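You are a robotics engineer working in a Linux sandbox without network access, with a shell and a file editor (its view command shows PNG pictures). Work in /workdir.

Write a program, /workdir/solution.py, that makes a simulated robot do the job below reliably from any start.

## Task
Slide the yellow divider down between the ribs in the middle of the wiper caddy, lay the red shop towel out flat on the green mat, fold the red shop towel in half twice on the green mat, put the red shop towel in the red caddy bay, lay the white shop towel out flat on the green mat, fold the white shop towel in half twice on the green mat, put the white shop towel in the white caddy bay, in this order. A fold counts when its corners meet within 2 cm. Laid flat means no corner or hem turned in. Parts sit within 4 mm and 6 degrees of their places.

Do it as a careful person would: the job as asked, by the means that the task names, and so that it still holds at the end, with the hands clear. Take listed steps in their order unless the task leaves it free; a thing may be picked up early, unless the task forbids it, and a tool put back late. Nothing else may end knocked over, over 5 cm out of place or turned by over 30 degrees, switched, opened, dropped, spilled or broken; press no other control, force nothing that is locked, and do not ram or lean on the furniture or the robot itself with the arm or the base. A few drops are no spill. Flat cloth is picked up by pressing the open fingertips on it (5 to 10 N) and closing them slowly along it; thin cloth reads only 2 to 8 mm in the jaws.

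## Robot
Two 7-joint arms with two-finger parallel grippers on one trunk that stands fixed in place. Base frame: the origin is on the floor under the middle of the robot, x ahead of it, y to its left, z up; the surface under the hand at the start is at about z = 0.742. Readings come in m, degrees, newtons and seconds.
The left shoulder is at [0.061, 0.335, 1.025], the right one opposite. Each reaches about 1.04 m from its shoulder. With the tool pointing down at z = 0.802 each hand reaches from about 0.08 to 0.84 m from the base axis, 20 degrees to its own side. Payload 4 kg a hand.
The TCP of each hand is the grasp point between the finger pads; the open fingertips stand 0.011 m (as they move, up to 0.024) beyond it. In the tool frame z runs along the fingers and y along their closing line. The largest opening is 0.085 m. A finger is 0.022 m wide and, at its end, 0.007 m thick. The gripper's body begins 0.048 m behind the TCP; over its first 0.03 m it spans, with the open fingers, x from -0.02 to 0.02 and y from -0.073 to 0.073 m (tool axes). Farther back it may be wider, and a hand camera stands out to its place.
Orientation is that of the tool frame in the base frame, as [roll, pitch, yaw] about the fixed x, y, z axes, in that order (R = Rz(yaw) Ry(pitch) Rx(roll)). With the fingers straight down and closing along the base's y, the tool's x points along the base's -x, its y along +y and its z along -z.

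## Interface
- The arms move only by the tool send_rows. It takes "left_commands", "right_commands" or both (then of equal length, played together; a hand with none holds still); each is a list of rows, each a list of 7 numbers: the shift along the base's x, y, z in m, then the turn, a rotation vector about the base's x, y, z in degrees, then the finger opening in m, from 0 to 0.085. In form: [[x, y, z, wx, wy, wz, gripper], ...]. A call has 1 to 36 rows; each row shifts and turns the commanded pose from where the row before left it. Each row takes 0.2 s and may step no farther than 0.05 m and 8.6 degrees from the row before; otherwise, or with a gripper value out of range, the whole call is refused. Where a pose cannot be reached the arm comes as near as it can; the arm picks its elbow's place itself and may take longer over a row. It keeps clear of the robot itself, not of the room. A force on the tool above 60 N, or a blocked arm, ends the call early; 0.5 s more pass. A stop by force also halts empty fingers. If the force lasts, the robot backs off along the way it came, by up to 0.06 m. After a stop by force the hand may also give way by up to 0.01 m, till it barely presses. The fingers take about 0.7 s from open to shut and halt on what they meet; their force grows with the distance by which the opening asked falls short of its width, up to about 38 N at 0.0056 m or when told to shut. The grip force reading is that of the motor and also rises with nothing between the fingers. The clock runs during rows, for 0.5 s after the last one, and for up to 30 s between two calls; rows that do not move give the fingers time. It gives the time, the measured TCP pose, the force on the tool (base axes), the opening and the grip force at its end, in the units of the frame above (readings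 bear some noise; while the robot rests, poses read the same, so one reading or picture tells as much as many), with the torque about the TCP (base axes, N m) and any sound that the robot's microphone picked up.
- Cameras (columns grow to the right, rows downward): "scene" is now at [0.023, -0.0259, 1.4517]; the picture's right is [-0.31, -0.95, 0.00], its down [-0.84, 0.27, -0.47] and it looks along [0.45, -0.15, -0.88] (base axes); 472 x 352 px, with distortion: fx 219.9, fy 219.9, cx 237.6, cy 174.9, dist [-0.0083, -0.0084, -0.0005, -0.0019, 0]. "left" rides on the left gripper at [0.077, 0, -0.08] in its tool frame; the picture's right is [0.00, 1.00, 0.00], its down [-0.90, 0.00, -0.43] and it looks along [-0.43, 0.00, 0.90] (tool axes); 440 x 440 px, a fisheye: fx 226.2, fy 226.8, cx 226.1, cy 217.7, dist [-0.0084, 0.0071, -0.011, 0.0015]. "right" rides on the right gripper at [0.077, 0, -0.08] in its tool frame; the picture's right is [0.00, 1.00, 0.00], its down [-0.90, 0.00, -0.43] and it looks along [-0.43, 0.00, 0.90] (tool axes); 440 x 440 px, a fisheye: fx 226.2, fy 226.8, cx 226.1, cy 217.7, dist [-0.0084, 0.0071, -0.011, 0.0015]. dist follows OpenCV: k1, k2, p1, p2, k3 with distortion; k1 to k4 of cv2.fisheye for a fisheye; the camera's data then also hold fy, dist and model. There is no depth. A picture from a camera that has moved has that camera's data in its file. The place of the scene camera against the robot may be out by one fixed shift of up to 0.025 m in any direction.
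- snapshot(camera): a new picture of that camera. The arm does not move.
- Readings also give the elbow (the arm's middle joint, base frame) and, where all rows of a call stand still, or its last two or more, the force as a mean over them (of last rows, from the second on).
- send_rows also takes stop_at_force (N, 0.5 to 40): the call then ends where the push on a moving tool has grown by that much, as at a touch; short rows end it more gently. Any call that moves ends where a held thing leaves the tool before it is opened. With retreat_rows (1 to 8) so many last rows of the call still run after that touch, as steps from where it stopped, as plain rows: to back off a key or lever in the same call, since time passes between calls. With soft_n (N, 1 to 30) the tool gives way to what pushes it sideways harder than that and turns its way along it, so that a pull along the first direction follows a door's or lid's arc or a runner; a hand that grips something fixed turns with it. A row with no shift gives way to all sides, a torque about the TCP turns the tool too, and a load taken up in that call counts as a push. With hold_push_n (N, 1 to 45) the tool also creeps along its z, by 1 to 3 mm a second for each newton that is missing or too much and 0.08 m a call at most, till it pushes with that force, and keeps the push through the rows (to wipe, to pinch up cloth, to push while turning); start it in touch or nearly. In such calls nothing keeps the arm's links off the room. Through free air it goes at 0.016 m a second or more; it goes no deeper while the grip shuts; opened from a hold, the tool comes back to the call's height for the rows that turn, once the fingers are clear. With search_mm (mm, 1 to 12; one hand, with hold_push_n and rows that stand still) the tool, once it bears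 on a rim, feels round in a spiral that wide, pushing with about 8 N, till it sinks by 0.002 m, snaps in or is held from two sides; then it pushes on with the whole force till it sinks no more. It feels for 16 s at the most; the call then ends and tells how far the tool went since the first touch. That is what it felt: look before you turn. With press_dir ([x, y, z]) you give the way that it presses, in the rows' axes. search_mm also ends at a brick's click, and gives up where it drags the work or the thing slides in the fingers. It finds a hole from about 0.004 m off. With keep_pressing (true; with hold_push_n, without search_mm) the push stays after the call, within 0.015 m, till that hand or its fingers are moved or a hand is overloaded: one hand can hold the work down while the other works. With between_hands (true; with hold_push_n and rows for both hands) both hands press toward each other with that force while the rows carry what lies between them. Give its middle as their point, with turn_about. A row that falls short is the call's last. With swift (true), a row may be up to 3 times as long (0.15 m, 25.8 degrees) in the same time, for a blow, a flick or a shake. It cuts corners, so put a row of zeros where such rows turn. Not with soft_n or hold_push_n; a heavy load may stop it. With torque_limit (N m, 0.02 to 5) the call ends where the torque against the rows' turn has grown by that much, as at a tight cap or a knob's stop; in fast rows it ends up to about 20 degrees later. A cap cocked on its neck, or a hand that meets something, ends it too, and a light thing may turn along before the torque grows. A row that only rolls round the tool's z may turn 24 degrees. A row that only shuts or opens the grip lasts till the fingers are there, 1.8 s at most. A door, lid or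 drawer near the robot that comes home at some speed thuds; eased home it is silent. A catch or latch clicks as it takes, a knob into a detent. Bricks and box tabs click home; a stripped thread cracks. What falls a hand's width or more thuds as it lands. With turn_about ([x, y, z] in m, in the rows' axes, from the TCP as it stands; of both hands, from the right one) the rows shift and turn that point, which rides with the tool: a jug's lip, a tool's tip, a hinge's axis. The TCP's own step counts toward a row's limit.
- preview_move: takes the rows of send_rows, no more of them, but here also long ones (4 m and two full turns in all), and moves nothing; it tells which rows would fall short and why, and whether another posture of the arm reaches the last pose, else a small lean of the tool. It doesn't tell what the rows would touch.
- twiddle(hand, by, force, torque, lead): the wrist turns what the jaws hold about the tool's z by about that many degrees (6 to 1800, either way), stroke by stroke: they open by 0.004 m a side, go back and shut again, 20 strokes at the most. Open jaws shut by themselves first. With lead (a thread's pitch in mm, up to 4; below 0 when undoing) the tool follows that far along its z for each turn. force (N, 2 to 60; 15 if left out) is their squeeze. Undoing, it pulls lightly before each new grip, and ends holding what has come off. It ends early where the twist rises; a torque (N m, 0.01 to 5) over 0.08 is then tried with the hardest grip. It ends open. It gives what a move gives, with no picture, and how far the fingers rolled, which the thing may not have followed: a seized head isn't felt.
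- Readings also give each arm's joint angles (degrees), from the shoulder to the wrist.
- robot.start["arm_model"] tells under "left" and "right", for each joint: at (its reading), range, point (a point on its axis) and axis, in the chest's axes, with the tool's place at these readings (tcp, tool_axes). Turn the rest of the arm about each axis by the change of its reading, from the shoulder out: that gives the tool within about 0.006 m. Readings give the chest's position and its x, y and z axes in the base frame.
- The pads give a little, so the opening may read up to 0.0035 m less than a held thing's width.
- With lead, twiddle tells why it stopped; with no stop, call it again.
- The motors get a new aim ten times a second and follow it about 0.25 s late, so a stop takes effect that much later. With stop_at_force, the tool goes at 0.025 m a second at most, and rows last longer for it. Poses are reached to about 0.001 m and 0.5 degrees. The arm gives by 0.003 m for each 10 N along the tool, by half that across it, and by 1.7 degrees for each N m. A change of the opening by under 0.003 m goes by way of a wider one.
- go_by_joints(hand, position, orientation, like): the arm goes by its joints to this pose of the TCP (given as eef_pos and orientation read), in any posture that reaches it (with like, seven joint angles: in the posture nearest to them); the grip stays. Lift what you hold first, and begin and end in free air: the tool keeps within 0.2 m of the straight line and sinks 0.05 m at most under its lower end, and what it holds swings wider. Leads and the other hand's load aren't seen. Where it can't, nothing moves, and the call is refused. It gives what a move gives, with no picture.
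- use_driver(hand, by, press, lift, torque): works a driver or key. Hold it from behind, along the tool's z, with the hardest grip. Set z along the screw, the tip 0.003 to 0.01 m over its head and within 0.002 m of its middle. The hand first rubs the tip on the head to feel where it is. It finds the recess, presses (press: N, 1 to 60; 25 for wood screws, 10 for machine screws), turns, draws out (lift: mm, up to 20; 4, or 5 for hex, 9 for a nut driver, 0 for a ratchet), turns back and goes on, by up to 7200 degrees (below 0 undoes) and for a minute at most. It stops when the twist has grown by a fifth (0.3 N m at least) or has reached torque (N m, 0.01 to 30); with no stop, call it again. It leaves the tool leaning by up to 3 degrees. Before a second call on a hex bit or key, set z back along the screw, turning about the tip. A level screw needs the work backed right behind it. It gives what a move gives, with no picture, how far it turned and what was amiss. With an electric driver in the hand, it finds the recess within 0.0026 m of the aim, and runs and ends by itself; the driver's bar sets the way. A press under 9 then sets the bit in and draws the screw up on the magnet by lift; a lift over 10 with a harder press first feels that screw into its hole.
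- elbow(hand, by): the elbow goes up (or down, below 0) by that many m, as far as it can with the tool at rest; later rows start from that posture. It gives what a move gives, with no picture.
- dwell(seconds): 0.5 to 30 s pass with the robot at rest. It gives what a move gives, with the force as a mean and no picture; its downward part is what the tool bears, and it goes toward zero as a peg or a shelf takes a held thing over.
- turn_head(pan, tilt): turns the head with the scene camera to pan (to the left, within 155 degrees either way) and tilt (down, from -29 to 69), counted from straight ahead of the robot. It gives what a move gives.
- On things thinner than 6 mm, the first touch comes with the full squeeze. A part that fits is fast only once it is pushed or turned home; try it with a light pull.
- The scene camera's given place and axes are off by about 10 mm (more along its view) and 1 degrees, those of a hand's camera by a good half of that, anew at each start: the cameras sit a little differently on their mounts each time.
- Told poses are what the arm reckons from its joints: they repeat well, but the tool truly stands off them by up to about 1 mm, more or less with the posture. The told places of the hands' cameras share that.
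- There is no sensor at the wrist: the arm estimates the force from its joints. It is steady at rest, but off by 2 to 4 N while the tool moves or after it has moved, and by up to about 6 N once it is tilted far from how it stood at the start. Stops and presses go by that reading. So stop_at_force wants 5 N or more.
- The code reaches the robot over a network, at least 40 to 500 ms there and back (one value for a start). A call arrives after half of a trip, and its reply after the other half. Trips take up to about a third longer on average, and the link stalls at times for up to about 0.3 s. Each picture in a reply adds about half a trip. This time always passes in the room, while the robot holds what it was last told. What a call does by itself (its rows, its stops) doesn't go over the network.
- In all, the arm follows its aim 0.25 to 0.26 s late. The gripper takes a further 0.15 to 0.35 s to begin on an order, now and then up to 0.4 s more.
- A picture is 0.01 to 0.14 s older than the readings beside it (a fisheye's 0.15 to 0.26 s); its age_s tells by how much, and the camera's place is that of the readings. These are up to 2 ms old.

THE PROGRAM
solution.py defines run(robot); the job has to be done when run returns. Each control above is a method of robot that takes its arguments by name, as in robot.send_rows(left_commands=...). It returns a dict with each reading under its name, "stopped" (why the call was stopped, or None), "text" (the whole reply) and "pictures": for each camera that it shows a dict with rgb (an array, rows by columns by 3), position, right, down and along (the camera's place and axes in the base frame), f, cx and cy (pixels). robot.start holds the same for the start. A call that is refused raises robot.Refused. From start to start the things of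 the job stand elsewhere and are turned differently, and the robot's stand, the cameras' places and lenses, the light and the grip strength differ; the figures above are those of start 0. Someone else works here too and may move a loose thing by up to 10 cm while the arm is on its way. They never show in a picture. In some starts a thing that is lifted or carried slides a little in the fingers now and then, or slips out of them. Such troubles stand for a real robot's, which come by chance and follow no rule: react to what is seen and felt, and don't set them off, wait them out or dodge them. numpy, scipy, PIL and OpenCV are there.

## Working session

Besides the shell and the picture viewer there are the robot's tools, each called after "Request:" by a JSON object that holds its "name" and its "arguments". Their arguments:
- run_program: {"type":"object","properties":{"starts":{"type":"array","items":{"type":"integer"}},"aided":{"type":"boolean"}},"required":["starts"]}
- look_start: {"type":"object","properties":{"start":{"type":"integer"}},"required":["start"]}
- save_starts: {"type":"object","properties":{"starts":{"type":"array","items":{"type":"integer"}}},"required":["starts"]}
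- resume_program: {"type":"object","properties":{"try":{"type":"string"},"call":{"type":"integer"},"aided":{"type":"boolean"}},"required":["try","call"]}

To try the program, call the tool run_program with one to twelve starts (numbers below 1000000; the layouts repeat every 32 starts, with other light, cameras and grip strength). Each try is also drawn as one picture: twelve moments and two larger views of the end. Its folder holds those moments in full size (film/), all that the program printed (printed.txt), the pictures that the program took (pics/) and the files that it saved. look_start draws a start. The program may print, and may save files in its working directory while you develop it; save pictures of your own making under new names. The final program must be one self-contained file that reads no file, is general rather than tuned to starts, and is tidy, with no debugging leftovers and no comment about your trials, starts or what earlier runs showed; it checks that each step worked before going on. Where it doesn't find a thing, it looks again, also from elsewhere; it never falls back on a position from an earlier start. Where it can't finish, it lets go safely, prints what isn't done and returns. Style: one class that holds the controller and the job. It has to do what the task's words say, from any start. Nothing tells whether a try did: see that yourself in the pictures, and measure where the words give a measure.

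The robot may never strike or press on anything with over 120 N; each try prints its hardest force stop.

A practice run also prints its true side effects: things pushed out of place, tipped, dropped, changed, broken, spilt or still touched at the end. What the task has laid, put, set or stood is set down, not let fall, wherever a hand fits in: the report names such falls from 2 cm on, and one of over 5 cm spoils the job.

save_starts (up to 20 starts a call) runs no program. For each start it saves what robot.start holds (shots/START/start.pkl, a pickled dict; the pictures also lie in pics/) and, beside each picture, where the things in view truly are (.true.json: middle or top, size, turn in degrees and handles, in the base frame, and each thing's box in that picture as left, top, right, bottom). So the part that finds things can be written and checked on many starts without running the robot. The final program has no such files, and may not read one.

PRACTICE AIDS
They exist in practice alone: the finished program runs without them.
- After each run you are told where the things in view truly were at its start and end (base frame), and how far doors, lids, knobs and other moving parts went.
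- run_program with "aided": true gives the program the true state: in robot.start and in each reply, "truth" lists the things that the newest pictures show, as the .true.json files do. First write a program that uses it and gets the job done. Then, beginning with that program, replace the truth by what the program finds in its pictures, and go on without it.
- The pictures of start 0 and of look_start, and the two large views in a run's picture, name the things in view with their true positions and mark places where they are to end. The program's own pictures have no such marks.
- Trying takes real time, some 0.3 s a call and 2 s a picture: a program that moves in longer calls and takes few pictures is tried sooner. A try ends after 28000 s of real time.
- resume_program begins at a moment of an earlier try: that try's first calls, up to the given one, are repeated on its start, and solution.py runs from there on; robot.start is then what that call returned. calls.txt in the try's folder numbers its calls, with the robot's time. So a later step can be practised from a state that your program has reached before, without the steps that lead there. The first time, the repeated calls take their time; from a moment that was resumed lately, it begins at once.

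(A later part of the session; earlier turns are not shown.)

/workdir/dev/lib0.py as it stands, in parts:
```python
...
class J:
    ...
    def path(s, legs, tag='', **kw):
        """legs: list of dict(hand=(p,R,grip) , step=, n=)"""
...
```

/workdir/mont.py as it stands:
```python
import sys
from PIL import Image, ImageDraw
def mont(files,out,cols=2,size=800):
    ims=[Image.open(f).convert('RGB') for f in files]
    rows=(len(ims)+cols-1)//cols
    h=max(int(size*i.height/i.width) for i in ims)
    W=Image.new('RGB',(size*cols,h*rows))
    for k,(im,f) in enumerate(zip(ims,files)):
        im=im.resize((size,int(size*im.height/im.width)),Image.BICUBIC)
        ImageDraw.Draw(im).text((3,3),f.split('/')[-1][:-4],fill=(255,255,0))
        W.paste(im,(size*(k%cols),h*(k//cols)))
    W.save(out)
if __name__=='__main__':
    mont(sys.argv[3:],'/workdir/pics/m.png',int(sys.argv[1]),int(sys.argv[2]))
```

Request:
{"name": "run_program", "arguments": {"starts": [0,1,5,9,13,17], "aided": true}}

```text
start 0: the program ran to its end; ended at 128 s after 44 calls; force stops 0; side effects: none; picture: runs/009_start0/film.png
truly, at the start (base frame, m): yellow divider middle [0.709, -0.208, 0.774], turned -84.0 degrees; red shop towel middle [0.43, 0.181, 0.754], its own corners [[0.352, 0.239, 0.746], [0.381, 0.156, 0.766], [0.532, 0.128, 0.741], [0.481, 0.27, 0.741]], 28% lying open; green mat top [0.483, -0.14, 0.742], turned -90.0 degrees; red caddy bay top [0.62, -0.475, 0.744], turned -90.0 degrees; white shop towel middle [0.657, 0.178, 0.751], its own corners [[0.567, 0.087, 0.741], [0.718, 0.078, 0.741], [0.767, 0.245, 0.741], [0.629, 0.257, 0.759]], 33% lying open; white caddy bay top [0.42, -0.475, 0.744], turned -90.0 degrees; wiper caddy middle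 [0.52, -0.475, 0.762], turned -90.0 degrees; divider rest middle [0.709, -0.208, 0.751], turned -84.0 degrees
truly, at the end (base frame, m): yellow divider middle [0.709, -0.208, 0.774], turned -84.0 degrees; red shop towel middle [0.475, -0.219, 0.754], its own corners [[0.409, -0.191, 0.753], [0.411, -0.265, 0.744], [0.434, -0.265, 0.744], [0.45, -0.244, 0.795]], 19% lying open; green mat top [0.483, -0.14, 0.742], turned -90.0 degrees; red caddy bay top [0.62, -0.475, 0.744], turned -90.0 degrees; white shop towel middle [0.657, 0.178, 0.751], its own corners [[0.567, 0.087, 0.741], [0.718, 0.078, 0.741], [0.767, 0.245, 0.741], [0.629, 0.257, 0.759]], 33% lying open; white caddy bay top [0.42, -0.475, 0.744], turned -90.0 degrees; wiper caddy middle [0.52, -0.475, 0.762], turned -90.0 degrees; divider rest middle [0.709, -0.208, 0.751], turned -84.0 degrees
42, -0.0279, 0.7714] o=[146.3, -0.3, 89.9] F=[-0.1, -1.5, 1.6] gap=0.0021 g=37.7 j7=-153.8
    r p=[0.4527, -0.2693, 0.7941] o=[-149.6, 0.1, -89.8] F=[-0.7, 1.4, -1.5] gap=0.001 g=34.0 j7=-103.3 right hand out of reach, approached as far as the arm can: row 13 (row 13: joint 4 at its end (1 is at the shoulder); short by 0.023 m and 3.0 degrees)
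   TRUTH red [[0.4, -0.013, 0.744], [0.432, -0.28, 0.743], [0.46, -0.269, 0.782], [0.417, -0.016, 0.752]] open 0.36 top 0.782
[30] release rows=9 t=96.7 real=4.2 stop=None
    l p=[0.3966, -0.0284, 0.7759] o=[146.3, -0.2, 89.9] F=[1.8, -1.9, -1.3] gap=0.0199 g=0.0 j7=-154.1
    r p=[0.4482, -0.2691, 0.7804] o=[-149.6, 0.0, -89.8] F=[0.9, 1.3, -1.6] gap=0.0203 g=0.1 j7=-68.1 left hand out of reach, approached as far as the arm can: row 4 (row 4: the arm would meet the robot's body; short by 0.007 m and 0.0 degrees) right hand out of reach, approached as far as the arm can: row 4 (row 4: joint 4 at its end (1 is at the shoulder); short by 0.012 m and 0.0 degrees)
[31] look rows=7 t=100.2 real=4.2 stop=None
   TRUTH red [[0.399, -0.014, 0.744], [0.423, -0.28, 0.743], [0.438, -0.267, 0.756], [0.417, -0.012, 0.755]] open 0.37 top 0.782
[33] turn rows=11 t=103.5 real=1.6 stop=None
[34] above rows=2 t=104.5 real=0.8 stop=None
[35] down rows=3 t=105.8 real=1.6 stop=None
[36] close rows=8 t=114.4 real=19.7 stop=None
    l p=[0.4805, -0.0327, 0.7681] o=[-178.8, -0.3, -0.3] F=[0.3, -0.4, 7.6] gap=0.0032 g=24.4 j7=-45.5
    r p=[0.4325, -0.4396, 0.9999] o=[-179.9, -0.1, -89.9] F=[0.6, 0.5, -0.9] gap=0.0851 g=0.1 j7=-64.3
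[37] fold rows=7 t=116.5 real=6.8 stop=None
   TRUTH red [[0.428, -0.079, 0.799], [0.412, -0.266, 0.744], [0.437, -0.265, 0.745], [0.459, -0.109, 0.866]] open 0.24 top 0.867
[40] fold rows=6 t=122.9 real=17.4 stop=None
   TRUTH red [[0.412, -0.19, 0.752], [0.411, -0.265, 0.744], [0.434, -0.264, 0.744], [0.454, -0.238, 0.793]] open 0.19 top 0.793
[42] release rows=9 t=124.8 real=6.5 stop=None
    l p=[0.4987, -0.2549, 0.7777] o=[-179.3, -0.3, -0.2] F=[0.3, -1.8, 1.4] gap=0.0199 g=0.0 j7=-52.9
    r p=[0.4326, -0.4396, 0.9999] o=[-179.9, -0.1, -89.9] F=[-0.4, 1.3, -1.5] gap=0.0851 g=0.1 j7=-64.3 left hand out of reach, approached as far as the arm can: row 4 (row 4: joint 4 at its end (1 is at the shoulder); short by 0.011 m and 0.0 degrees)
[43] look rows=11 t=127.8 real=4.5 stop=None
   TRUTH red [[0.409, -0.191, 0.753], [0.411, -0.265, 0.744], [0.434, -0.265, 0.744], [0.45, -0.244, 0.795]] open 0.19 top 0.795

start 1: the program ran to its end; ended at 104 s after 44 calls; force stops 0; side effects: none; picture: runs/009_start1/film.png
truly, at the start (base frame, m): yellow divider middle [0.764, -0.128, 0.774], turned -91.0 degrees; red shop towel middle [0.404, 0.232, 0.754], its own corners [[0.333, 0.3, 0.747], [0.352, 0.215, 0.766], [0.497, 0.167, 0.741], [0.465, 0.313, 0.741]], 27% lying open; green mat top [0.483, -0.09, 0.742], turned -90.0 degrees; red caddy bay top [0.62, -0.425, 0.744], turned -90.0 degrees; white shop towel middle [0.653, 0.291, 0.751], its own corners [[0.562, 0.201, 0.741], [0.713, 0.191, 0.741], [0.751, 0.347, 0.741], [0.627, 0.369, 0.76]], 33% lying open; white caddy bay top [0.42, -0.425, 0.744], turned -90.0 degrees; wiper caddy middle [0.52, -0.425, 0.762], turned -90.0 degrees; divider rest middle [0.764, -0.128, 0.751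], turned -91.0 degrees
truly, at the end (base frame, m): yellow divider middle [0.764, -0.128, 0.774], turned -91.0 degrees; red shop towel middle [0.471, -0.096, 0.756], its own corners [[0.428, 0.002, 0.743], [0.427, -0.11, 0.757], [0.573, -0.081, 0.743], [0.572, -0.091, 0.744]], 32% lying open; green mat top [0.483, -0.09, 0.742], turned -90.0 degrees; red caddy bay top [0.62, -0.425, 0.744], turned -90.0 degrees; white shop towel middle [0.653, 0.291, 0.751], its own corners [[0.562, 0.201, 0.741], [0.713, 0.191, 0.741], [0.751, 0.347, 0.741], [0.627, 0.369, 0.76]], 33% lying open; white caddy bay top [0.42, -0.425, 0.744], turned -90.0 degrees; wiper caddy middle [0.52, -0.425, 0.762], turned -90.0 degrees; divider rest middle [0.764, -0.128, 0.751], turned -91.0 degrees
top 0.78
[33] turn rows=11 t=87.7 real=2.5 stop=None
    l p=[0.5274, -0.0359, 0.8996] o=[179.4, -2.6, -0.5] F=[-0.8, -0.9, 2.1] gap=0.0851 g=0.0 j7=-71.3
    r p=[0.4349, -0.3832, 1.004] o=[180.0, -1.9, -90.0] F=[-0.5, 0.4, 1.2] gap=0.0851 g=0.1 j7=-100.6 stops so far: 1
[34] above rows=2 t=88.8 real=1.2 stop=None
    l p=[0.5272, -0.0561, 0.8198] o=[-180.0, -2.7, -0.5] F=[-0.5, 1.9, 0.3] gap=0.0551 g=0.0 j7=-75.0
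    r p=[0.4349, -0.3833, 1.004] o=[180.0, -1.9, -90.0] F=[0.4, 0.9, 1.6] gap=0.0851 g=0.1 j7=-100.6 stops so far: 1
[35] down rows=3 t=90.1 real=1.8 stop=None
    l p=[0.5276, -0.057, 0.7686] o=[179.9, -2.7, -0.5] F=[0.8, 0.2, -0.9] gap=0.0551 g=0.0 j7=-76.9
    r p=[0.4349, -0.3832, 1.004] o=[180.0, -1.9, -90.0] F=[1.0, 1.8, 2.4] gap=0.0851 g=0.1 j7=-100.6 stops so far: 1
[36] close rows=8 t=93.7 real=10.2 stop=None
    l p=[0.5289, -0.0582, 0.7675] o=[179.4, -2.9, -0.5] F=[-1.1, -2.3, 6.6] gap=0.0017 g=28.0 j7=-76.9
    r p=[0.4348, -0.3832, 1.004] o=[180.0, -1.9, -90.0] F=[1.0, 1.1, 0.7] gap=0.0851 g=0.1 j7=-100.6 stops so far: 1
[37] fold rows=7 t=95.7 real=5.8 stop=None
    l p=[0.5447, -0.0665, 0.8723] o=[179.5, -2.7, -0.6] F=[-1.9, 0.7, -0.1] gap=0.0017 g=28.0 j7=-69.5
    r p=[0.4349, -0.3832, 1.004] o=[180.0, -1.9, -90.0] F=[0.4, 0.8, 0.8] gap=0.0851 g=0.0 j7=-100.6 stops so far: 1
   TRUTH red [[0.432, 0.003, 0.743], [0.428, -0.11, 0.76], [0.571, -0.077, 0.743], [0.543, -0.066, 0.848]] open 0.31 top 0.891
[40] fold rows=6 t=98.0 real=4.5 stop=None
    l p=[0.5667, -0.0805, 0.7793] o=[179.6, -2.7, -0.5] F=[1.4, -0.4, 0.4] gap=0.0017 g=27.7 j7=-68.6
    r p=[0.4349, -0.3832, 1.0041] o=[180.0, -1.9, -90.0] F=[0.2, 2.1, 1.5] gap=0.0851 g=0.0 j7=-100.6 stops so far: 1
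   TRUTH red [[0.428, 0.002, 0.743], [0.427, -0.11, 0.757], [0.573, -0.081, 0.743], [0.564, -0.08, 0.754]] open 0.33 top 0.798
[42] release rows=9 t=100.6 real=5.0 stop=None
    l p=[0.5667, -0.12, 0.8583] o=[179.6, -2.6, -0.5] F=[-0.3, -0.9, -1.4] gap=0.0195 g=0.1 j7=-63.9
    r p=[0.4349, -0.3832, 1.004] o=[180.0, -1.9, -90.0] F=[0.1, 0.7, 1.5] gap=0.0851 g=0.1 j7=-100.6 stops so far: 1
[43] look rows=12 t=103.6 real=2.0 stop=None
    l p=[0.4835, -0.1102, 0.9706] o=[179.9, 0.1, 90.0] F=[-0.7, -0.6, -1.5] gap=0.0851 g=0.1 j7=-157.8
    r p=[0.4322, -0.3904, 1.0009] o=[180.0, -1.9, -90.0] F=[0.8, -0.2, 2.2] gap=0.0851 g=0.1 j7=-99.5 stops so far: 1
   TRUTH red [[0.428, 0.002, 0.743], [0.427, -0.11, 0.757], [0.573, -0.081, 0.743], [0.572, -0.091, 0.744]] open 0.32 top 0.786

start 5: the program ran to its end; ended at 114 s after 44 calls; force stops 0; side effects: none; picture: runs/009_start5/film.png
truly, at the start (base frame, m): yellow divider middle [0.79, -0.019, 0.774], turned -86.0 degrees; red shop towel middle [0.454, 0.328, 0.754], its own corners [[0.39, 0.403, 0.747], [0.4, 0.315, 0.767], [0.539, 0.252, 0.741], [0.523, 0.401, 0.741]], 27% lying open; green mat top [0.533, -0.04, 0.742], turned -90.0 degrees; red caddy bay top [0.67, -0.375, 0.744], turned -90.0 degrees; white shop towel middle [0.745, 0.324, 0.751], its own corners [[0.643, 0.249, 0.741], [0.788, 0.216, 0.741], [0.852, 0.365, 0.741], [0.729, 0.408, 0.76]], 33% lying open; white caddy bay top [0.47, -0.375, 0.744], turned -90.0 degrees; wiper caddy middle [0.57, -0.375, 0.762], turned -90.0 degrees; divider rest middle [0.79, -0.019, 0.751], turned -86.0 degrees
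truly, at the end (base frame, m): yellow divider middle [0.79, -0.019, 0.774], turned -86.0 degrees; red shop towel middle [0.52, -0.126, 0.749], its own corners [[0.529, -0.084, 0.757], [0.475, -0.176, 0.743], [0.46, -0.173, 0.749], [0.524, -0.165, 0.762]], 21% lying open; green mat top [0.533, -0.04, 0.742], turned -90.0 degrees; red caddy bay top [0.67, -0.375, 0.744], turned -90.0 degrees; white shop towel middle [0.745, 0.324, 0.751], its own corners [[0.643, 0.249, 0.741], [0.788, 0.216, 0.741], [0.852, 0.365, 0.741], [0.729, 0.408, 0.76]], 33% lying open; white caddy bay top [0.47, -0.375, 0.744], turned -90.0 degrees; wiper caddy middle [0.57, -0.375, 0.762], turned -90.0 degrees; divider rest middle [0.79, -0.019, 0.751], turned -86.0 degrees
.0, 90.0] F=[-0.1, 0.5, 0.4] gap=0.002 g=22.4 j7=-29.6
    r p=[0.4759, -0.1688, 0.8032] o=[-130.4, -0.1, -90.1] F=[0.3, 0.4, 0.2] gap=0.002 g=26.1 j7=-95.4 right hand out of reach, approached as far as the arm can: row 13 (row 13: joint 4 at its end (1 is at the shoulder); short by 0.006 m and 1.0 degrees)
[22] look rows=7 t=74.0 real=6.0 stop=None
   TRUTH red [[0.488, 0.105, 0.755], [0.483, -0.181, 0.745], [0.693, -0.188, 0.746], [0.688, 0.095, 0.749]] open 0.7 top 0.765
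[24] above rows=7 t=76.8 real=1.6 stop=None
[25] down rows=3 t=78.7 real=4.1 stop=None
[26] close rows=8 t=82.7 real=14.1 stop=None
    l p=[0.6761, 0.0807, 0.7682] o=[179.5, 0.1, 90.0] F=[-0.2, 0.2, 6.4] gap=0.0017 g=27.7 j7=-94.4
    r p=[0.6796, -0.1744, 0.7669] o=[179.7, 0.2, -89.8] F=[2.6, 0.5, 6.5] gap=0.002 g=28.4 j7=-83.3
[27] fold rows=13 t=87.0 real=13.2 stop=None
   TRUTH red [[0.487, 0.106, 0.743], [0.466, -0.183, 0.743], [0.498, -0.183, 0.755], [0.504, 0.084, 0.751]] open 0.35 top 0.773
[30] release rows=9 t=91.7 real=14.1 stop=None
    l p=[0.4453, 0.0917, 0.773] o=[130.0, 0.1, 90.1] F=[-0.4, 0.8, -0.1] gap=0.0197 g=0.0 j7=-128.2
    r p=[0.456, -0.1666, 0.7742] o=[-130.5, -0.4, -90.1] F=[-0.3, 1.1, 0.6] gap=0.0201 g=0.1 j7=-55.2 right hand out of reach, approached as far as the arm can: row 6 (row 6: joint 4, 6 at its end (1 is at the shoulder); short by 0.015 m and 0.0 degrees)
[31] look rows=7 t=94.6 real=4.5 stop=None
   TRUTH red [[0.468, 0.105, 0.743], [0.466, -0.188, 0.743], [0.452, -0.186, 0.748], [0.489, 0.085, 0.753]] open 0.43 top 0.766
[33] turn rows=11 t=97.5 real=1.9 stop=None
[34] above rows=2 t=98.6 real=1.0 stop=None
[35] down rows=3 t=99.8 real=1.4 stop=None
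[36] close rows=8 t=104.0 real=10.7 stop=None
    l p=[0.5516, 0.072, 0.7674] o=[179.4, -0.5, -0.3] F=[-1.0, -1.5, 8.1] gap=0.0092 g=28.3 j7=-32.8
    r p=[0.4827, -0.3396, 1.0002] o=[179.7, 0.0, -89.7] F=[2.7, -1.6, 0.9] gap=0.0853 g=0.1 j7=31.9
[37] fold rows=9 t=106.3 real=7.0 stop=None
   TRUTH red [[0.56, -0.012, 0.751], [0.476, -0.175, 0.743], [0.461, -0.173, 0.747], [0.519, 0.0, 0.849]] open 0.25 top 0.873
[40] fold rows=8 t=108.7 real=6.3 stop=None
   TRUTH red [[0.531, -0.084, 0.758], [0.476, -0.176, 0.743], [0.459, -0.173, 0.748], [0.524, -0.151, 0.767]] open 0.19 top 0.782
[42] release rows=9 t=111.2 real=5.0 stop=None
[43] look rows=11 t=113.9 real=1.6 stop=None
   TRUTH red [[0.529, -0.084, 0.757], [0.475, -0.176, 0.743], [0.46, -0.173, 0.749], [0.524, -0.165, 0.762]] open 0.21 top 0.777

start 9: the program ran to its end; ended at 125 s after 44 calls; force stops 0; side effects: none; picture: runs/009_start9/film.png
truly, at the start (base frame, m): yellow divider middle [0.777, -0.09, 0.774], turned -87.0 degrees; red shop towel middle [0.486, 0.334, 0.754], its own corners [[0.401, 0.383, 0.747], [0.44, 0.304, 0.767], [0.593, 0.293, 0.741], [0.527, 0.427, 0.741]], 27% lying open; green mat top [0.533, -0.04, 0.742], turned -90.0 degrees; red caddy bay top [0.67, -0.375, 0.744], turned -90.0 degrees; white shop towel middle [0.725, 0.263, 0.751], its own corners [[0.642, 0.167, 0.741], [0.793, 0.169, 0.741], [0.83, 0.339, 0.741], [0.692, 0.339, 0.76]], 33% lying open; white caddy bay top [0.47, -0.375, 0.744], turned -90.0 degrees; wiper caddy middle [0.57, -0.375, 0.762], turned -90.0 degrees
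truly, at the end (base frame, m): yellow divider middle [0.777, -0.09, 0.774], turned -87.0 degrees; red shop towel middle [0.486, 0.334, 0.754], its own corners [[0.401, 0.383, 0.747], [0.44, 0.304, 0.767], [0.593, 0.293, 0.741], [0.527, 0.427, 0.741]], 27% lying open; green mat top [0.533, -0.04, 0.742], turned -90.0 degrees; red caddy bay top [0.67, -0.375, 0.744], turned -90.0 degrees; white shop towel middle [0.57, -0.096, 0.748], its own corners [[0.416, -0.179, 0.743], [0.692, -0.143, 0.743], [0.679, -0.139, 0.752], [0.576, 0.018, 0.743]], 48% lying open; white caddy bay top [0.47, -0.375, 0.744], turned -90.0 degrees; wiper caddy middle [0.57, -0.375, 0.762], turned -90.0 degrees; divider rest middle [0.777, -0.09, 0.751], turned -87.0 degrees
.0] F=[-0.1, -0.7, 6.7] gap=0.0079 g=2.9 j7=-95.0
[27] fold rows=19 t=89.9 real=3.8 stop=stopped in row 3 (left hand): the held thing left the tool; the commanded pose is now the measured one
    l p=[0.654, 0.0979, 0.7866] o=[177.7, 0.3, 89.8] F=[1.2, -1.9, 2.1] gap=0.0016 g=26.2 j7=-105.6
    r p=[0.6617, -0.1516, 0.7851] o=[-177.9, 0.0, -90.0] F=[1.6, 1.1, 1.5] gap=0.0019 g=20.6 j7=-94.8 stopped in row 3 (left hand): the held thing left the tool; the commanded pose is now the measured one
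   TRUTH white [[0.418, -0.198, 0.744], [0.661, -0.168, 0.757], [0.654, 0.109, 0.753], [0.401, 0.1, 0.743]] open 0.93 top 0.77
[30] release rows=12 t=94.3 real=6.3 stop=None
[31] look rows=6 t=96.6 real=1.8 stop=None
   TRUTH white [[0.407, -0.196, 0.743], [0.679, -0.174, 0.744], [0.676, 0.113, 0.743], [0.401, 0.1, 0.743]] open 0.96 top 0.757
[33] turn rows=11 t=100.3 real=1.9 stop=None
[34] above rows=2 t=101.7 real=1.0 stop=None
[35] down rows=3 t=103.2 real=1.0 stop=None
[36] close rows=8 t=111.7 real=14.0 stop=None
    l p=[0.6105, 0.0868, 0.7672] o=[-179.9, -0.3, -0.1] F=[1.0, -0.7, 6.3] gap=0.0024 g=8.5 j7=-26.7
    r p=[0.4808, -0.3408, 0.9971] o=[179.8, -0.3, -89.9] F=[0.8, 0.7, -0.1] gap=0.0852 g=0.0 j7=-77.2
[37] fold rows=10 t=114.7 real=7.0 stop=None
   TRUTH white [[0.417, -0.18, 0.743], [0.689, -0.144, 0.744], [0.656, -0.005, 0.854], [0.538, 0.073, 0.743]] open 0.56 top 0.875
[40] fold rows=9 t=118.6 real=6.7 stop=None
    l p=[0.6119, -0.1432, 0.8283] o=[-179.8, -0.4, -0.1] F=[-0.6, -0.7, -0.1] gap=0.0024 g=7.1 j7=-40.5
    r p=[0.4809, -0.3408, 0.9971] o=[179.8, -0.3, -89.9] F=[1.3, 0.3, 0.8] gap=0.0852 g=0.0 j7=-77.2 left hand out of reach, approached as far as the arm can: row 7 (row 7: joint 4 at its end (1 is at the shoulder); short by 0.008 m and 0.0 degrees)
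   TRUTH white [[0.416, -0.179, 0.743], [0.689, -0.144, 0.744], [0.661, -0.11, 0.81], [0.577, 0.018, 0.743]] open 0.45 top 0.83
[42] release rows=9 t=121.0 real=5.4 stop=None
    l p=[0.6116, -0.1502, 0.813] o=[180.0, -0.7, -0.1] F=[-0.4, -1.6, 0.3] gap=0.0204 g=0.0 j7=-40.9
    r p=[0.4808, -0.3408, 0.9971] o=[179.8, -0.3, -89.9] F=[1.6, 1.6, 1.0] gap=0.0852 g=0.0 j7=-77.2 left hand out of reach, approached as far as the arm can: row 2 (row 2: joint 4 at its end (1 is at the shoulder); short by 0.018 m and 0.0 degrees)
[43] look rows=11 t=124.3 real=2.2 stop=None
   TRUTH white [[0.416, -0.179, 0.743], [0.692, -0.143, 0.743], [0.679, -0.139, 0.752], [0.576, 0.018, 0.743]] open 0.48 top 0.772

start 13: the program ran to its end; ended at 119 s after 44 calls; force stops 0; side effects: none; picture: runs/009_start13/film.png
truly, at the start (base frame, m): yellow divider middle [0.758, -0.046, 0.774], turned -86.0 degrees; red shop towel middle [0.487, 0.326, 0.754], its own corners [[0.403, 0.378, 0.746], [0.44, 0.297, 0.767], [0.594, 0.284, 0.741], [0.53, 0.418, 0.741]], 28% lying open; green mat top [0.533, -0.04, 0.742], turned -90.0 degrees; red caddy bay top [0.67, -0.375, 0.744], turned -90.0 degrees; white shop towel middle [0.719, 0.283, 0.751], its own corners [[0.658, 0.171, 0.742], [0.804, 0.204, 0.741], [0.796, 0.366, 0.741], [0.67, 0.352, 0.759]], 33% lying open; white caddy bay top [0.47, -0.375, 0.744], turned -90.0 degrees; wiper caddy middle [0.57, -0.375, 0.762], turned -90.0 degrees; divider rest middle [0.758, -0.046, 0.751], turned -86.0 degrees
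truly, at the end (base frame, m): yellow divider middle [0.758, -0.046, 0.774], turned -86.0 degrees; red shop towel middle [0.487, 0.326, 0.754], its own corners [[0.403, 0.378, 0.746], [0.44, 0.297, 0.767], [0.594, 0.284, 0.741], [0.53, 0.418, 0.741]], 28% lying open; green mat top [0.533, -0.04, 0.742], turned -90.0 degrees; red caddy bay top [0.67, -0.375, 0.744], turned -90.0 degrees; white shop towel middle [0.423, 0.09, 0.751], its own corners [[0.543, 0.088, 0.75], [0.459, 0.168, 0.744], [0.502, 0.086, 0.744], [0.422, 0.184, 0.762]], 26% lying open; white caddy bay top [0.47, -0.375, 0.744], turned -90.0 degrees; wiper caddy middle [0.57, -0.375, 0.762], turned -90.0 degrees; divider rest middle [0.758, -0.046, 0.751], turned -86.0 degrees
    r p=[0.4877, -0.0474, 0.8697] o=[180.0, -0.1, -89.9] F=[0.7, -0.5, -0.4] gap=0.0451 g=0.1 j7=-151.8 right hand out of reach, approached as far as the arm can: row 2 (row 2: the arm would meet the other arm; short by 0.02 m and 0.0 degrees)
[26] close rows=8 t=89.1 real=1.7 stop=None
    l p=[0.5307, 0.0373, 0.8339] o=[180.0, 0.0, 90.2] F=[0.8, 1.1, -0.4] gap=0.0 g=19.2 j7=-137.1
    r p=[0.488, -0.0476, 0.8583] o=[-179.9, -0.1, -89.9] F=[0.0, 0.0, -0.2] gap=0.0 g=22.1 j7=-152.3
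[27] fold rows=17 t=90.6 real=1.1 stop=None
    l p=[0.5303, 0.0436, 0.8288] o=[180.0, 0.0, 90.2] F=[-1.6, 0.6, -1.0] gap=0.0 g=20.4 j7=-136.8
    r p=[0.4877, -0.0392, 0.8555] o=[-179.9, -0.1, -89.9] F=[-0.3, -1.1, -0.1] gap=0.0 g=22.3 j7=-152.8 right hand out of reach, approached as far as the arm can: row 1 (row 1: the arm would meet the other arm; short by 0.019 m and 0.0 degrees)
   TRUTH white [[0.543, 0.088, 0.75], [0.459, 0.168, 0.744], [0.502, 0.086, 0.744], [0.422, 0.184, 0.762]] open 0.26 top 0.777
[30] release rows=12 t=92.1 real=1.1 stop=None
    l p=[0.5149, 0.0646, 0.8208] o=[-179.5, -0.2, 90.5] F=[2.9, 0.2, -0.4] gap=0.02 g=0.1 j7=-136.7
    r p=[0.4853, -0.0235, 0.851] o=[-179.5, -0.2, -89.5] F=[-2.5, 0.3, -0.2] gap=0.02 g=0.0 j7=-153.9 right hand out of reach, approached as far as the arm can: row 1 (row 1: the arm would meet the other arm; short by 0.024 m and 0.0 degrees)
[31] look rows=8 t=95.0 real=1.7 stop=None
   TRUTH white [[0.543, 0.088, 0.75], [0.459, 0.168, 0.744], [0.502, 0.086, 0.744], [0.422, 0.184, 0.762]] open 0.26 top 0.777
[33] turn rows=11 t=97.8 real=1.6 stop=None
[34] above rows=2 t=98.8 real=0.7 stop=None
[35] down rows=3 t=100.0 real=0.7 stop=None
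[36] close rows=8 t=108.1 real=5.1 stop=None
    l p=[0.5134, 0.1567, 0.7661] o=[-180.0, -0.3, 0.1] F=[0.1, 0.9, 6.8] gap=0.0 g=2.0 j7=-56.8
    r p=[0.4849, -0.3412, 0.9991] o=[179.9, 0.1, -89.9] F=[-0.2, -0.6, -0.3] gap=0.0853 g=0.0 j7=-112.8
[37] fold rows=7 t=110.1 real=1.5 stop=None
   TRUTH white [[0.543, 0.088, 0.75], [0.459, 0.168, 0.744], [0.502, 0.086, 0.744], [0.422, 0.184, 0.762]] open 0.26 top 0.777
[40] fold rows=6 t=112.0 real=1.1 stop=None
   TRUTH white [[0.543, 0.088, 0.75], [0.459, 0.168, 0.744], [0.502, 0.086, 0.744], [0.422, 0.184, 0.762]] open 0.26 top 0.777
[42] release rows=9 t=115.2 real=1.7 stop=None
[43] look rows=11 t=118.7 real=2.5 stop=None
   TRUTH white [[0.543, 0.088, 0.75], [0.459, 0.168, 0.744], [0.502, 0.086, 0.744], [0.422, 0.184, 0.762]] open 0.26 top 0.777

start 17: the program ran to its end; ended at 136 s after 44 calls; force stops 0; side effects: none; picture: runs/009_start17/film.png
truly, at the start (base frame, m): yellow divider middle [0.729, -0.026, 0.774], turned -102.0 degrees; red shop towel middle [0.368, 0.276, 0.754], its own corners [[0.304, 0.35, 0.747], [0.314, 0.262, 0.767], [0.454, 0.201, 0.741], [0.437, 0.351, 0.741]], 27% lying open; green mat top [0.483, -0.04, 0.742], turned -90.0 degrees; red caddy bay top [0.62, -0.375, 0.744], turned -90.0 degrees; white shop towel middle [0.674, 0.358, 0.751], its own corners [[0.612, 0.247, 0.741], [0.759, 0.279, 0.741], [0.752, 0.44, 0.741], [0.625, 0.428, 0.76]], 33% lying open; white caddy bay top [0.42, -0.375, 0.744], turned -90.0 degrees; wiper caddy middle [0.52, -0.375, 0.762], turned -90.0 degrees; divider rest middle [0.729, -0.026, 0.751], turned -102.0 degrees
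truly, at the end (base frame, m): yellow divider middle [0.729, -0.026, 0.774], turned -102.0 degrees; red shop towel middle [0.368, 0.276, 0.754], its own corners [[0.304, 0.35, 0.747], [0.314, 0.262, 0.767], [0.454, 0.201, 0.741], [0.437, 0.351, 0.741]], 27% lying open; green mat top [0.483, -0.04, 0.742], turned -90.0 degrees; red caddy bay top [0.62, -0.375, 0.744], turned -90.0 degrees; white shop towel middle [0.514, -0.151, 0.749], its own corners [[0.462, -0.185, 0.743], [0.444, -0.17, 0.753], [0.489, -0.272, 0.741], [0.474, -0.232, 0.761]], 26% lying open; white caddy bay top [0.42, -0.375, 0.744], turned -90.0 degrees; wiper caddy middle [0.52, -0.375, 0.762], turned -90.0 degrees; divider rest middle [0.729, -0.026, 0.751], turned -102.0 degrees
[0.607, -0.1569, 0.7679] o=[-179.7, 0.1, -90.1] F=[1.5, 1.2, 7.0] gap=0.0021 g=9.7 j7=37.9
[27] fold rows=13 t=105.0 real=17.7 stop=None
    l p=[0.4333, 0.0808, 0.7948] o=[137.2, 0.1, 89.8] F=[-2.3, -2.2, 1.3] gap=0.0021 g=16.4 j7=-116.7
    r p=[0.4639, -0.1815, 0.8002] o=[-135.1, 0.3, -90.0] F=[1.4, 1.7, -1.9] gap=0.0021 g=8.8 j7=-63.8 right hand out of reach, approached as far as the arm can: row 12 (row 12: joint 4 at its end (1 is at the shoulder); short by 0.006 m and 1.0 degrees)
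   TRUTH white [[0.456, -0.207, 0.743], [0.49, -0.202, 0.776], [0.449, 0.095, 0.779], [0.443, 0.082, 0.743]] open 0.33 top 0.793
[30] release rows=9 t=108.6 real=8.3 stop=None
    l p=[0.417, 0.08, 0.7786] o=[137.0, 0.1, 89.9] F=[-1.7, 0.8, 0.6] gap=0.0199 g=0.0 j7=-98.1
    r p=[0.4614, -0.1851, 0.7769] o=[-134.9, 0.1, -90.2] F=[1.0, -0.9, -1.2] gap=0.0199 g=0.0 j7=-48.8 right hand out of reach, approached as far as the arm can: row 4 (row 4: joint 4 at its end (1 is at the shoulder); short by 0.013 m and 0.0 degrees)
[31] look rows=7 t=112.3 real=4.2 stop=None
   TRUTH white [[0.453, -0.207, 0.743], [0.49, -0.189, 0.748], [0.434, 0.092, 0.757], [0.443, 0.081, 0.743]] open 0.35 top 0.767
[33] turn rows=11 t=115.6 real=1.6 stop=None
[34] above rows=2 t=117.2 real=1.2 stop=None
[35] down rows=3 t=118.7 real=2.1 stop=None
[36] close rows=8 t=122.9 real=13.9 stop=None
    l p=[0.5108, 0.0649, 0.7688] o=[179.4, -0.5, -0.1] F=[-1.7, -0.2, 8.0] gap=0.0025 g=24.8 j7=-13.3
    r p=[0.432, -0.339, 1.0008] o=[-179.6, -0.5, -90.1] F=[-0.7, -0.1, -0.4] gap=0.0847 g=0.0 j7=28.3
[37] fold rows=10 t=125.7 real=10.6 stop=None
   TRUTH white [[0.464, -0.185, 0.743], [0.446, -0.169, 0.755], [0.466, -0.02, 0.872], [0.461, -0.023, 0.838]] open 0.21 top 0.882
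[40] fold rows=9 t=128.9 real=9.5 stop=None
   TRUTH white [[0.462, -0.185, 0.743], [0.444, -0.17, 0.754], [0.473, -0.162, 0.782], [0.515, -0.144, 0.765]] open 0.19 top 0.784
[42] release rows=9 t=132.5 real=11.3 stop=None
    l p=[0.541, -0.2177, 0.8404] o=[179.5, -0.6, 0.0] F=[-1.3, 0.3, 0.1] gap=0.0199 g=0.0 j7=-48.2
    r p=[0.4322, -0.3389, 1.0007] o=[-179.6, -0.5, -90.1] F=[0.6, 0.5, 0.3] gap=0.0847 g=0.1 j7=28.3 left hand out of reach, approached as far as the arm can: row 9 (row 9: joint 4 at its end (1 is at the shoulder); short by 0.013 m and 0.0 degrees)
[43] look rows=11 t=135.8 real=2.2 stop=None
   TRUTH white [[0.462, -0.185, 0.743], [0.444, -0.17, 0.753], [0.489, -0.272, 0.741], [0.474, -0.232, 0.761]] open 0.26 top 0.784
```

```bash
cd /workdir; ls -d runs/009*
```

```text
runs/009_start0
runs/009_start1
runs/009_start13
runs/009_start17
runs/009_start5
runs/009_start9
```

```bash
cd /workdir; for s in 0 1 5 9 13 17; do echo "== $s"; grep -e variant -e TRUTH -e 'out of reach' -e 'stop=stopped' runs/009_start$s/printed.txt | sed -e 's/.*j7=[-0-9.]* //' -e 's/, approached as far as the arm can//g' -e 's/(1 is at the shoulder)//g' | cut -c1-170 | head -8; done; python3 - <<'E'
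import glob,sys
sys.path.insert(0,'/workdir')
from mont import mont
fs=[]
for s in (0,1,5,9,13,17):
    f=[x for x in sorted(glob.glob(f'/workdir/runs/009_start{s}/pics/*left.png'))][1:]
    fs+=f[:3]+[f[4]]
mont(fs,'/workdir/pics/m.png',6,300)
E
```

```text
== 0
variant red 35 35
   TRUTH red [[0.411, -0.028, 0.743], [0.422, -0.153, 0.78], [0.566, -0.169, 0.743], [0.536, -0.024, 0.747]] open 0.36 top 0.783
[11] lift rows=16 t=44.2 real=4.7 stop=stopped in row 4 (left hand): the held thing left the tool; the commanded pose is now the measured one
   TRUTH red [[0.399, -0.109, 0.749], [0.34, -0.339, 0.744], [0.596, -0.26, 0.743], [0.453, -0.296, 0.751]] open 0.42 top 0.778
right hand out of reach: row 12 (row 12: joint 4 at its end ; short by 0.026 m and 1.0 degrees)
   TRUTH red [[0.401, -0.015, 0.743], [0.447, -0.283, 0.743], [0.624, -0.291, 0.743], [0.613, -0.011, 0.749]] open 0.61 top 0.781
right hand out of reach: row 13 (row 13: joint 4 at its end ; short by 0.023 m and 3.0 degrees)
   TRUTH red [[0.4, -0.013, 0.744], [0.432, -0.28, 0.743], [0.46, -0.269, 0.782], [0.417, -0.016, 0.752]] open 0.36 top 0.782
== 1
variant red 0 0
   TRUTH red [[0.398, -0.025, 0.743], [0.427, -0.112, 0.759], [0.561, -0.084, 0.743], [0.525, -0.045, 0.743]] open 0.29 top 0.78
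right hand out of reach: row 7 (row 7: the arm would meet the other arm; short by 0.038 m and 0.0 degrees)
right hand out of reach: row 3 (row 3: the arm would meet the other arm; short by 0.022 m and 0.0 degrees)
   TRUTH red [[0.398, -0.025, 0.743], [0.427, -0.112, 0.759], [0.561, -0.084, 0.743], [0.525, -0.045, 0.743]] open 0.29 top 0.78
right hand out of reach: row 8 (row 8: the arm would meet the other arm; short by 0.043 m and 0.0 degrees)
[17] down rows=4 t=55.5 real=3.5 stop=stopped in row 4 (left hand): the arm was blocked (hand on the other arm); the commanded pose is now the measured one
left hand out of reach: row 3 (row 3: the arm would meet the other arm; short by 0.007 m and 0.0 degrees) right hand out of reach: row 3 (row 3: the arm would meet the ot
== 5
variant red 50 50
   TRUTH red [[0.464, 0.023, 0.743], [0.473, -0.056, 0.765], [0.612, -0.089, 0.743], [0.555, 0.06, 0.747]] open 0.32 top 0.791
   TRUTH red [[0.4, 0.107, 0.743], [0.378, -0.179, 0.744], [0.655, -0.2, 0.753], [0.663, 0.079, 0.749]] open 0.86 top 0.767
right hand out of reach: row 13 (row 13: joint 4 at its end ; short by 0.006 m and 1.0 degrees)
   TRUTH red [[0.488, 0.105, 0.755], [0.483, -0.181, 0.745], [0.693, -0.188, 0.746], [0.688, 0.095, 0.749]] open 0.7 top 0.765
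   TRUTH red [[0.487, 0.106, 0.743], [0.466, -0.183, 0.743], [0.498, -0.183, 0.755], [0.504, 0.084, 0.751]] open 0.35 top 0.773
right hand out of reach: row 6 (row 6: joint 4, 6 at its end ; short by 0.015 m and 0.0 degrees)
   TRUTH red [[0.468, 0.105, 0.743], [0.466, -0.188, 0.743], [0.452, -0.186, 0.748], [0.489, 0.085, 0.753]] open 0.43 top 0.766
== 9
variant white 35 35
   TRUTH white [[0.402, -0.053, 0.743], [0.642, -0.112, 0.743], [0.65, 0.018, 0.743], [0.484, 0.034, 0.76]] open 0.42 top 0.78
   TRUTH white [[0.393, -0.207, 0.743], [0.657, -0.166, 0.743], [0.649, 0.105, 0.743], [0.38, 0.083, 0.743]] open 0.92 top 0.757
right hand out of reach: row 16 (row 16: joint 4 at its end ; short by 0.006 m and 0.0 degrees)
   TRUTH white [[0.421, -0.197, 0.745], [0.677, -0.166, 0.743], [0.67, 0.113, 0.743], [0.395, 0.092, 0.743]] open 0.92 top 0.764
[27] fold rows=19 t=89.9 real=3.8 stop=stopped in row 3 (left hand): the held thing left the tool; the commanded pose is now the measured one
   TRUTH white [[0.418, -0.198, 0.744], [0.661, -0.168, 0.757], [0.654, 0.109, 0.753], [0.401, 0.1, 0.743]] open 0.93 top 0.77
   TRUTH white [[0.407, -0.196, 0.743], [0.679, -0.174, 0.744], [0.676, 0.113, 0.743], [0.401, 0.1, 0.743]] open 0.96 top 0.757
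== 13
variant white 0 0
   TRUTH white [[0.443, -0.054, 0.749], [0.654, -0.064, 0.743], [0.63, 0.038, 0.743], [0.396, 0.023, 0.743]] open 0.42 top 0.785
right hand out of reach: row 9 (row 9: the arm would meet the other arm; short by 0.04 m and 0.0 degrees)
right hand out of reach: row 4 (row 4: the arm would meet the other arm; short by 0.007 m and 0.0 degrees)
   TRUTH white [[0.29, -0.004, 0.698], [0.497, 0.029, 0.743], [0.651, 0.088, 0.743], [0.496, 0.077, 0.743]] open 0.37 top 0.776
   TRUTH white [[0.543, 0.088, 0.75], [0.459, 0.168, 0.744], [0.502, 0.086, 0.744], [0.422, 0.184, 0.762]] open 0.26 top 0.777
right hand out of reach: row 7 (row 7: the arm would meet the other arm; short by 0.007 m and 0.0 degrees)
right hand out of reach: row 2 (row 2: the arm would meet the other arm; short by 0.02 m and 0.0 degrees)
== 17
variant white 50 50
   TRUTH white [[0.344, -0.103, 0.743], [0.612, -0.102, 0.743], [0.554, 0.113, 0.743], [0.407, 0.021, 0.761]] open 0.48 top 0.781
   TRUTH white [[0.34, -0.18, 0.743], [0.588, -0.17, 0.743], [0.608, 0.092, 0.749], [0.369, 0.11, 0.743]] open 0.84 top 0.769
right hand out of reach: row 12 (row 12: joint 4 at its end ; short by 0.019 m and 2.0 degrees)
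   TRUTH white [[0.462, -0.197, 0.743], [0.619, -0.171, 0.743], [0.64, 0.106, 0.743], [0.431, 0.094, 0.743]] open 0.69 top 0.772
right hand out of reach: row 12 (row 12: joint 4 at its end ; short by 0.006 m and 1.0 degrees)
   TRUTH white [[0.456, -0.207, 0.743], [0.49, -0.202, 0.776], [0.449, 0.095, 0.779], [0.443, 0.082, 0.743]] open 0.33 top 0.793
right hand out of reach: row 4 (row 4: joint 4 at its end ; short by 0.013 m and 0.0 degrees)
```

View /workdir/pics/m.png

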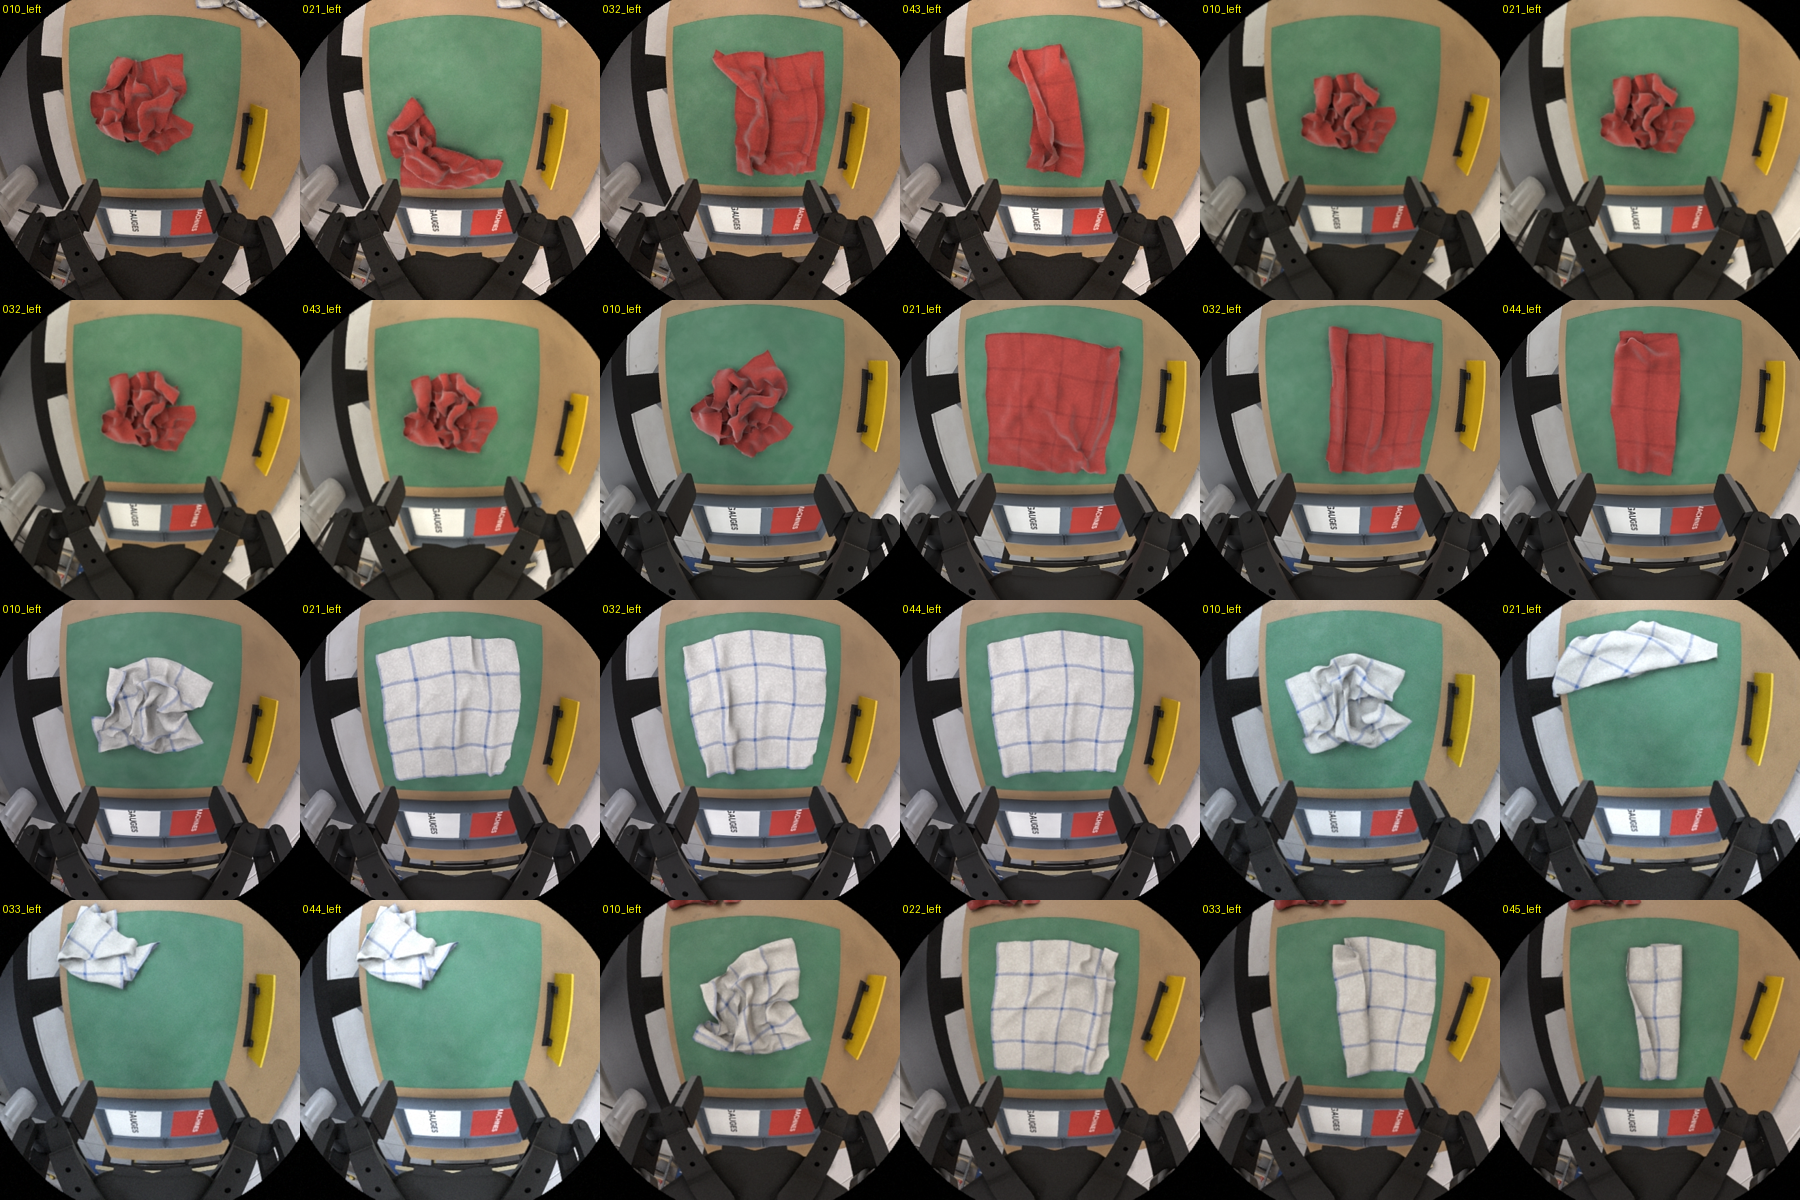

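```bash
cd /workdir; cat > dev/cam.py <<'E'
import numpy as np, cv2, json, pickle
def load(path):
    p=json.load(open(path[:-4]+'.json')); p['rgb']=cv2.imread(path)[:,:,::-1].copy(); return p
def project(p,P):
    A=np.array([p['right'],p['down'],p['along']]); c=(np.asarray(P,float)-np.array(p['position']))@A.T
    x,y,z=c[...,0],c[...,1],c[...,2]; k=p['dist']
    if p['model']=='fisheye':
        r=np.hypot(x,y)+1e-9; t=np.arctan2(r,z); d=t*(1+k[0]*t**2+k[1]*t**4+k[2]*t**6+k[3]*t**8)/r
        return np.stack([p['cx']+p['f']*x*d,p['cy']+p['fy']*y*d],-1)
    x,y=x/z,y/z; r=x*x+y*y; d=1+k[0]*r+k[1]*r*r+k[4]*r**3
    return np.stack([p['cx']+p['f']*(x*d+2*k[2]*x*y+k[3]*(r+2*x*x)),p['cy']+p['fy']*(y*d+k[2]*(r+2*y*y)+2*k[3]*x*y)],-1)
def truth(s):
    T={}
    for c in ['scene','left','right']:
        for t in json.load(open(f'/workdir/shots/{s}/pics/000_{c}.true.json'))['things']: T[t['name']]=t
    return T
E
cat > dev/colors.py <<'E'
import sys; sys.path.insert(0,'dev')
from cam import *
np.set_printoptions(precision=2,suppress=True)
S={}
for s in range(32):
    T=truth(s); m=np.array(T['green mat']['top'])
    d=pickle.load(open(f'shots/{s}/start.pkl','rb'))
    for c,p in d['pictures'].items():
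        def samp(ctr,h,hz=0):
            g=np.stack(np.meshgrid(np.linspace(-h,h,9),np.linspace(-h,h,9),[0]),-1).reshape(-1,3)+ctr
            uv=project(p,g).round().astype(int)
            H,W=p['rgb'].shape[:2]
            if (uv<0).any() or (uv[:,0]>=W).any() or (uv[:,1]>=(H if c=='scene' else 250)).any(): return None
            return p['rgb'][uv[:,1],uv[:,0]].astype(float)
        tab=samp(m+[-0.14,0.225,0],0.008) 
        if tab is None: continue
        tab=np.median(tab,0)
        S.setdefault('table',[]).append(np.r_[np.log(tab[0]/tab[1]),np.log(tab[2]/tab[1]),tab[1]])
        for n,ctr,h in (('mat',m+[-0.08,0,0],0.05),('red',T['red shop towel']['centre'],0.04),('white',T['white shop towel']['centre'],0.04),('rlabel',m+[0.09,-0.335,0.002],0.015),('wlabel',m+[-0.105,-0.335,0.002],0.015),('caddy',m+[0.037,-0.335,0.002],0.002),('div',T['yellow divider']['centre']+np.array([0,0,0.012]),0.002)):
            v=samp(np.array(ctr),h)
            if v is None: continue
            v=np.median(v,0)/tab
            S.setdefault(n,[]).append(np.r_[np.log(v[0]/v[1]),np.log(v[2]/v[1]),v[1]])
for n,v in S.items():
    v=np.array(v); print(n,len(v),'p5',np.percentile(v,5,axis=0),'med',np.median(v,0),'p95',np.percentile(v,95,axis=0))
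# ribs
p=load('runs/004_start0/pics/006_right.png')
out=[]
for z in (0.785,0.78,0.744):
    xs=np.linspace(0.49,0.55,300); ys=np.linspace(-0.595,-0.535,300)
    G=np.stack(np.meshgrid(xs,ys,[z],indexing='ij'),-1)[:,:,0]
    uv=project(p,G).astype(np.float32); im=cv2.remap(p['rgb'],uv[...,0],uv[...,1],cv2.INTER_CUBIC)
    im=np.clip((im.astype(float)-50)*2,0,255).astype(np.uint8); im[::25,:8]=255; im[:8,::25]=255
    out.append(im)
cv2.imwrite('pics/m.png',np.hstack(out)[:,:,::-1])
E
python3 dev/colors.py
```

```text
table 95 p5 [  0.14  -0.36 108.1 ] med [  0.2   -0.28 132.  ] p95 [  0.28  -0.18 166.9 ]
mat 95 p5 [-0.61 -0.    0.9 ] med [-0.57  0.04  0.96] p95 [-0.53  0.07  1.13]
red 78 p5 [0.47 0.18 0.39] med [0.57 0.22 0.47] p95 [0.68 0.26 0.55]
white 33 p5 [-0.21  0.22  0.3 ] med [-0.18  0.26  1.13] p95 [-0.03  0.29  1.35]
rlabel 62 p5 [0.23 0.1  0.46] med [0.81 0.15 0.51] p95 [0.85 0.31 0.74]
wlabel 76 p5 [-0.22  0.2   1.39] med [-0.18  0.25  1.57] p95 [-0.14  0.28  1.79]
caddy 86 p5 [-0.3   0.25  0.73] med [-0.26  0.35  0.83] p95 [0.01 0.38 1.72]
div 32 p5 [-0.05 -2.06  0.58] med [ 0.05 -1.68  1.  ] p95 [0.18 0.05 1.24]
```

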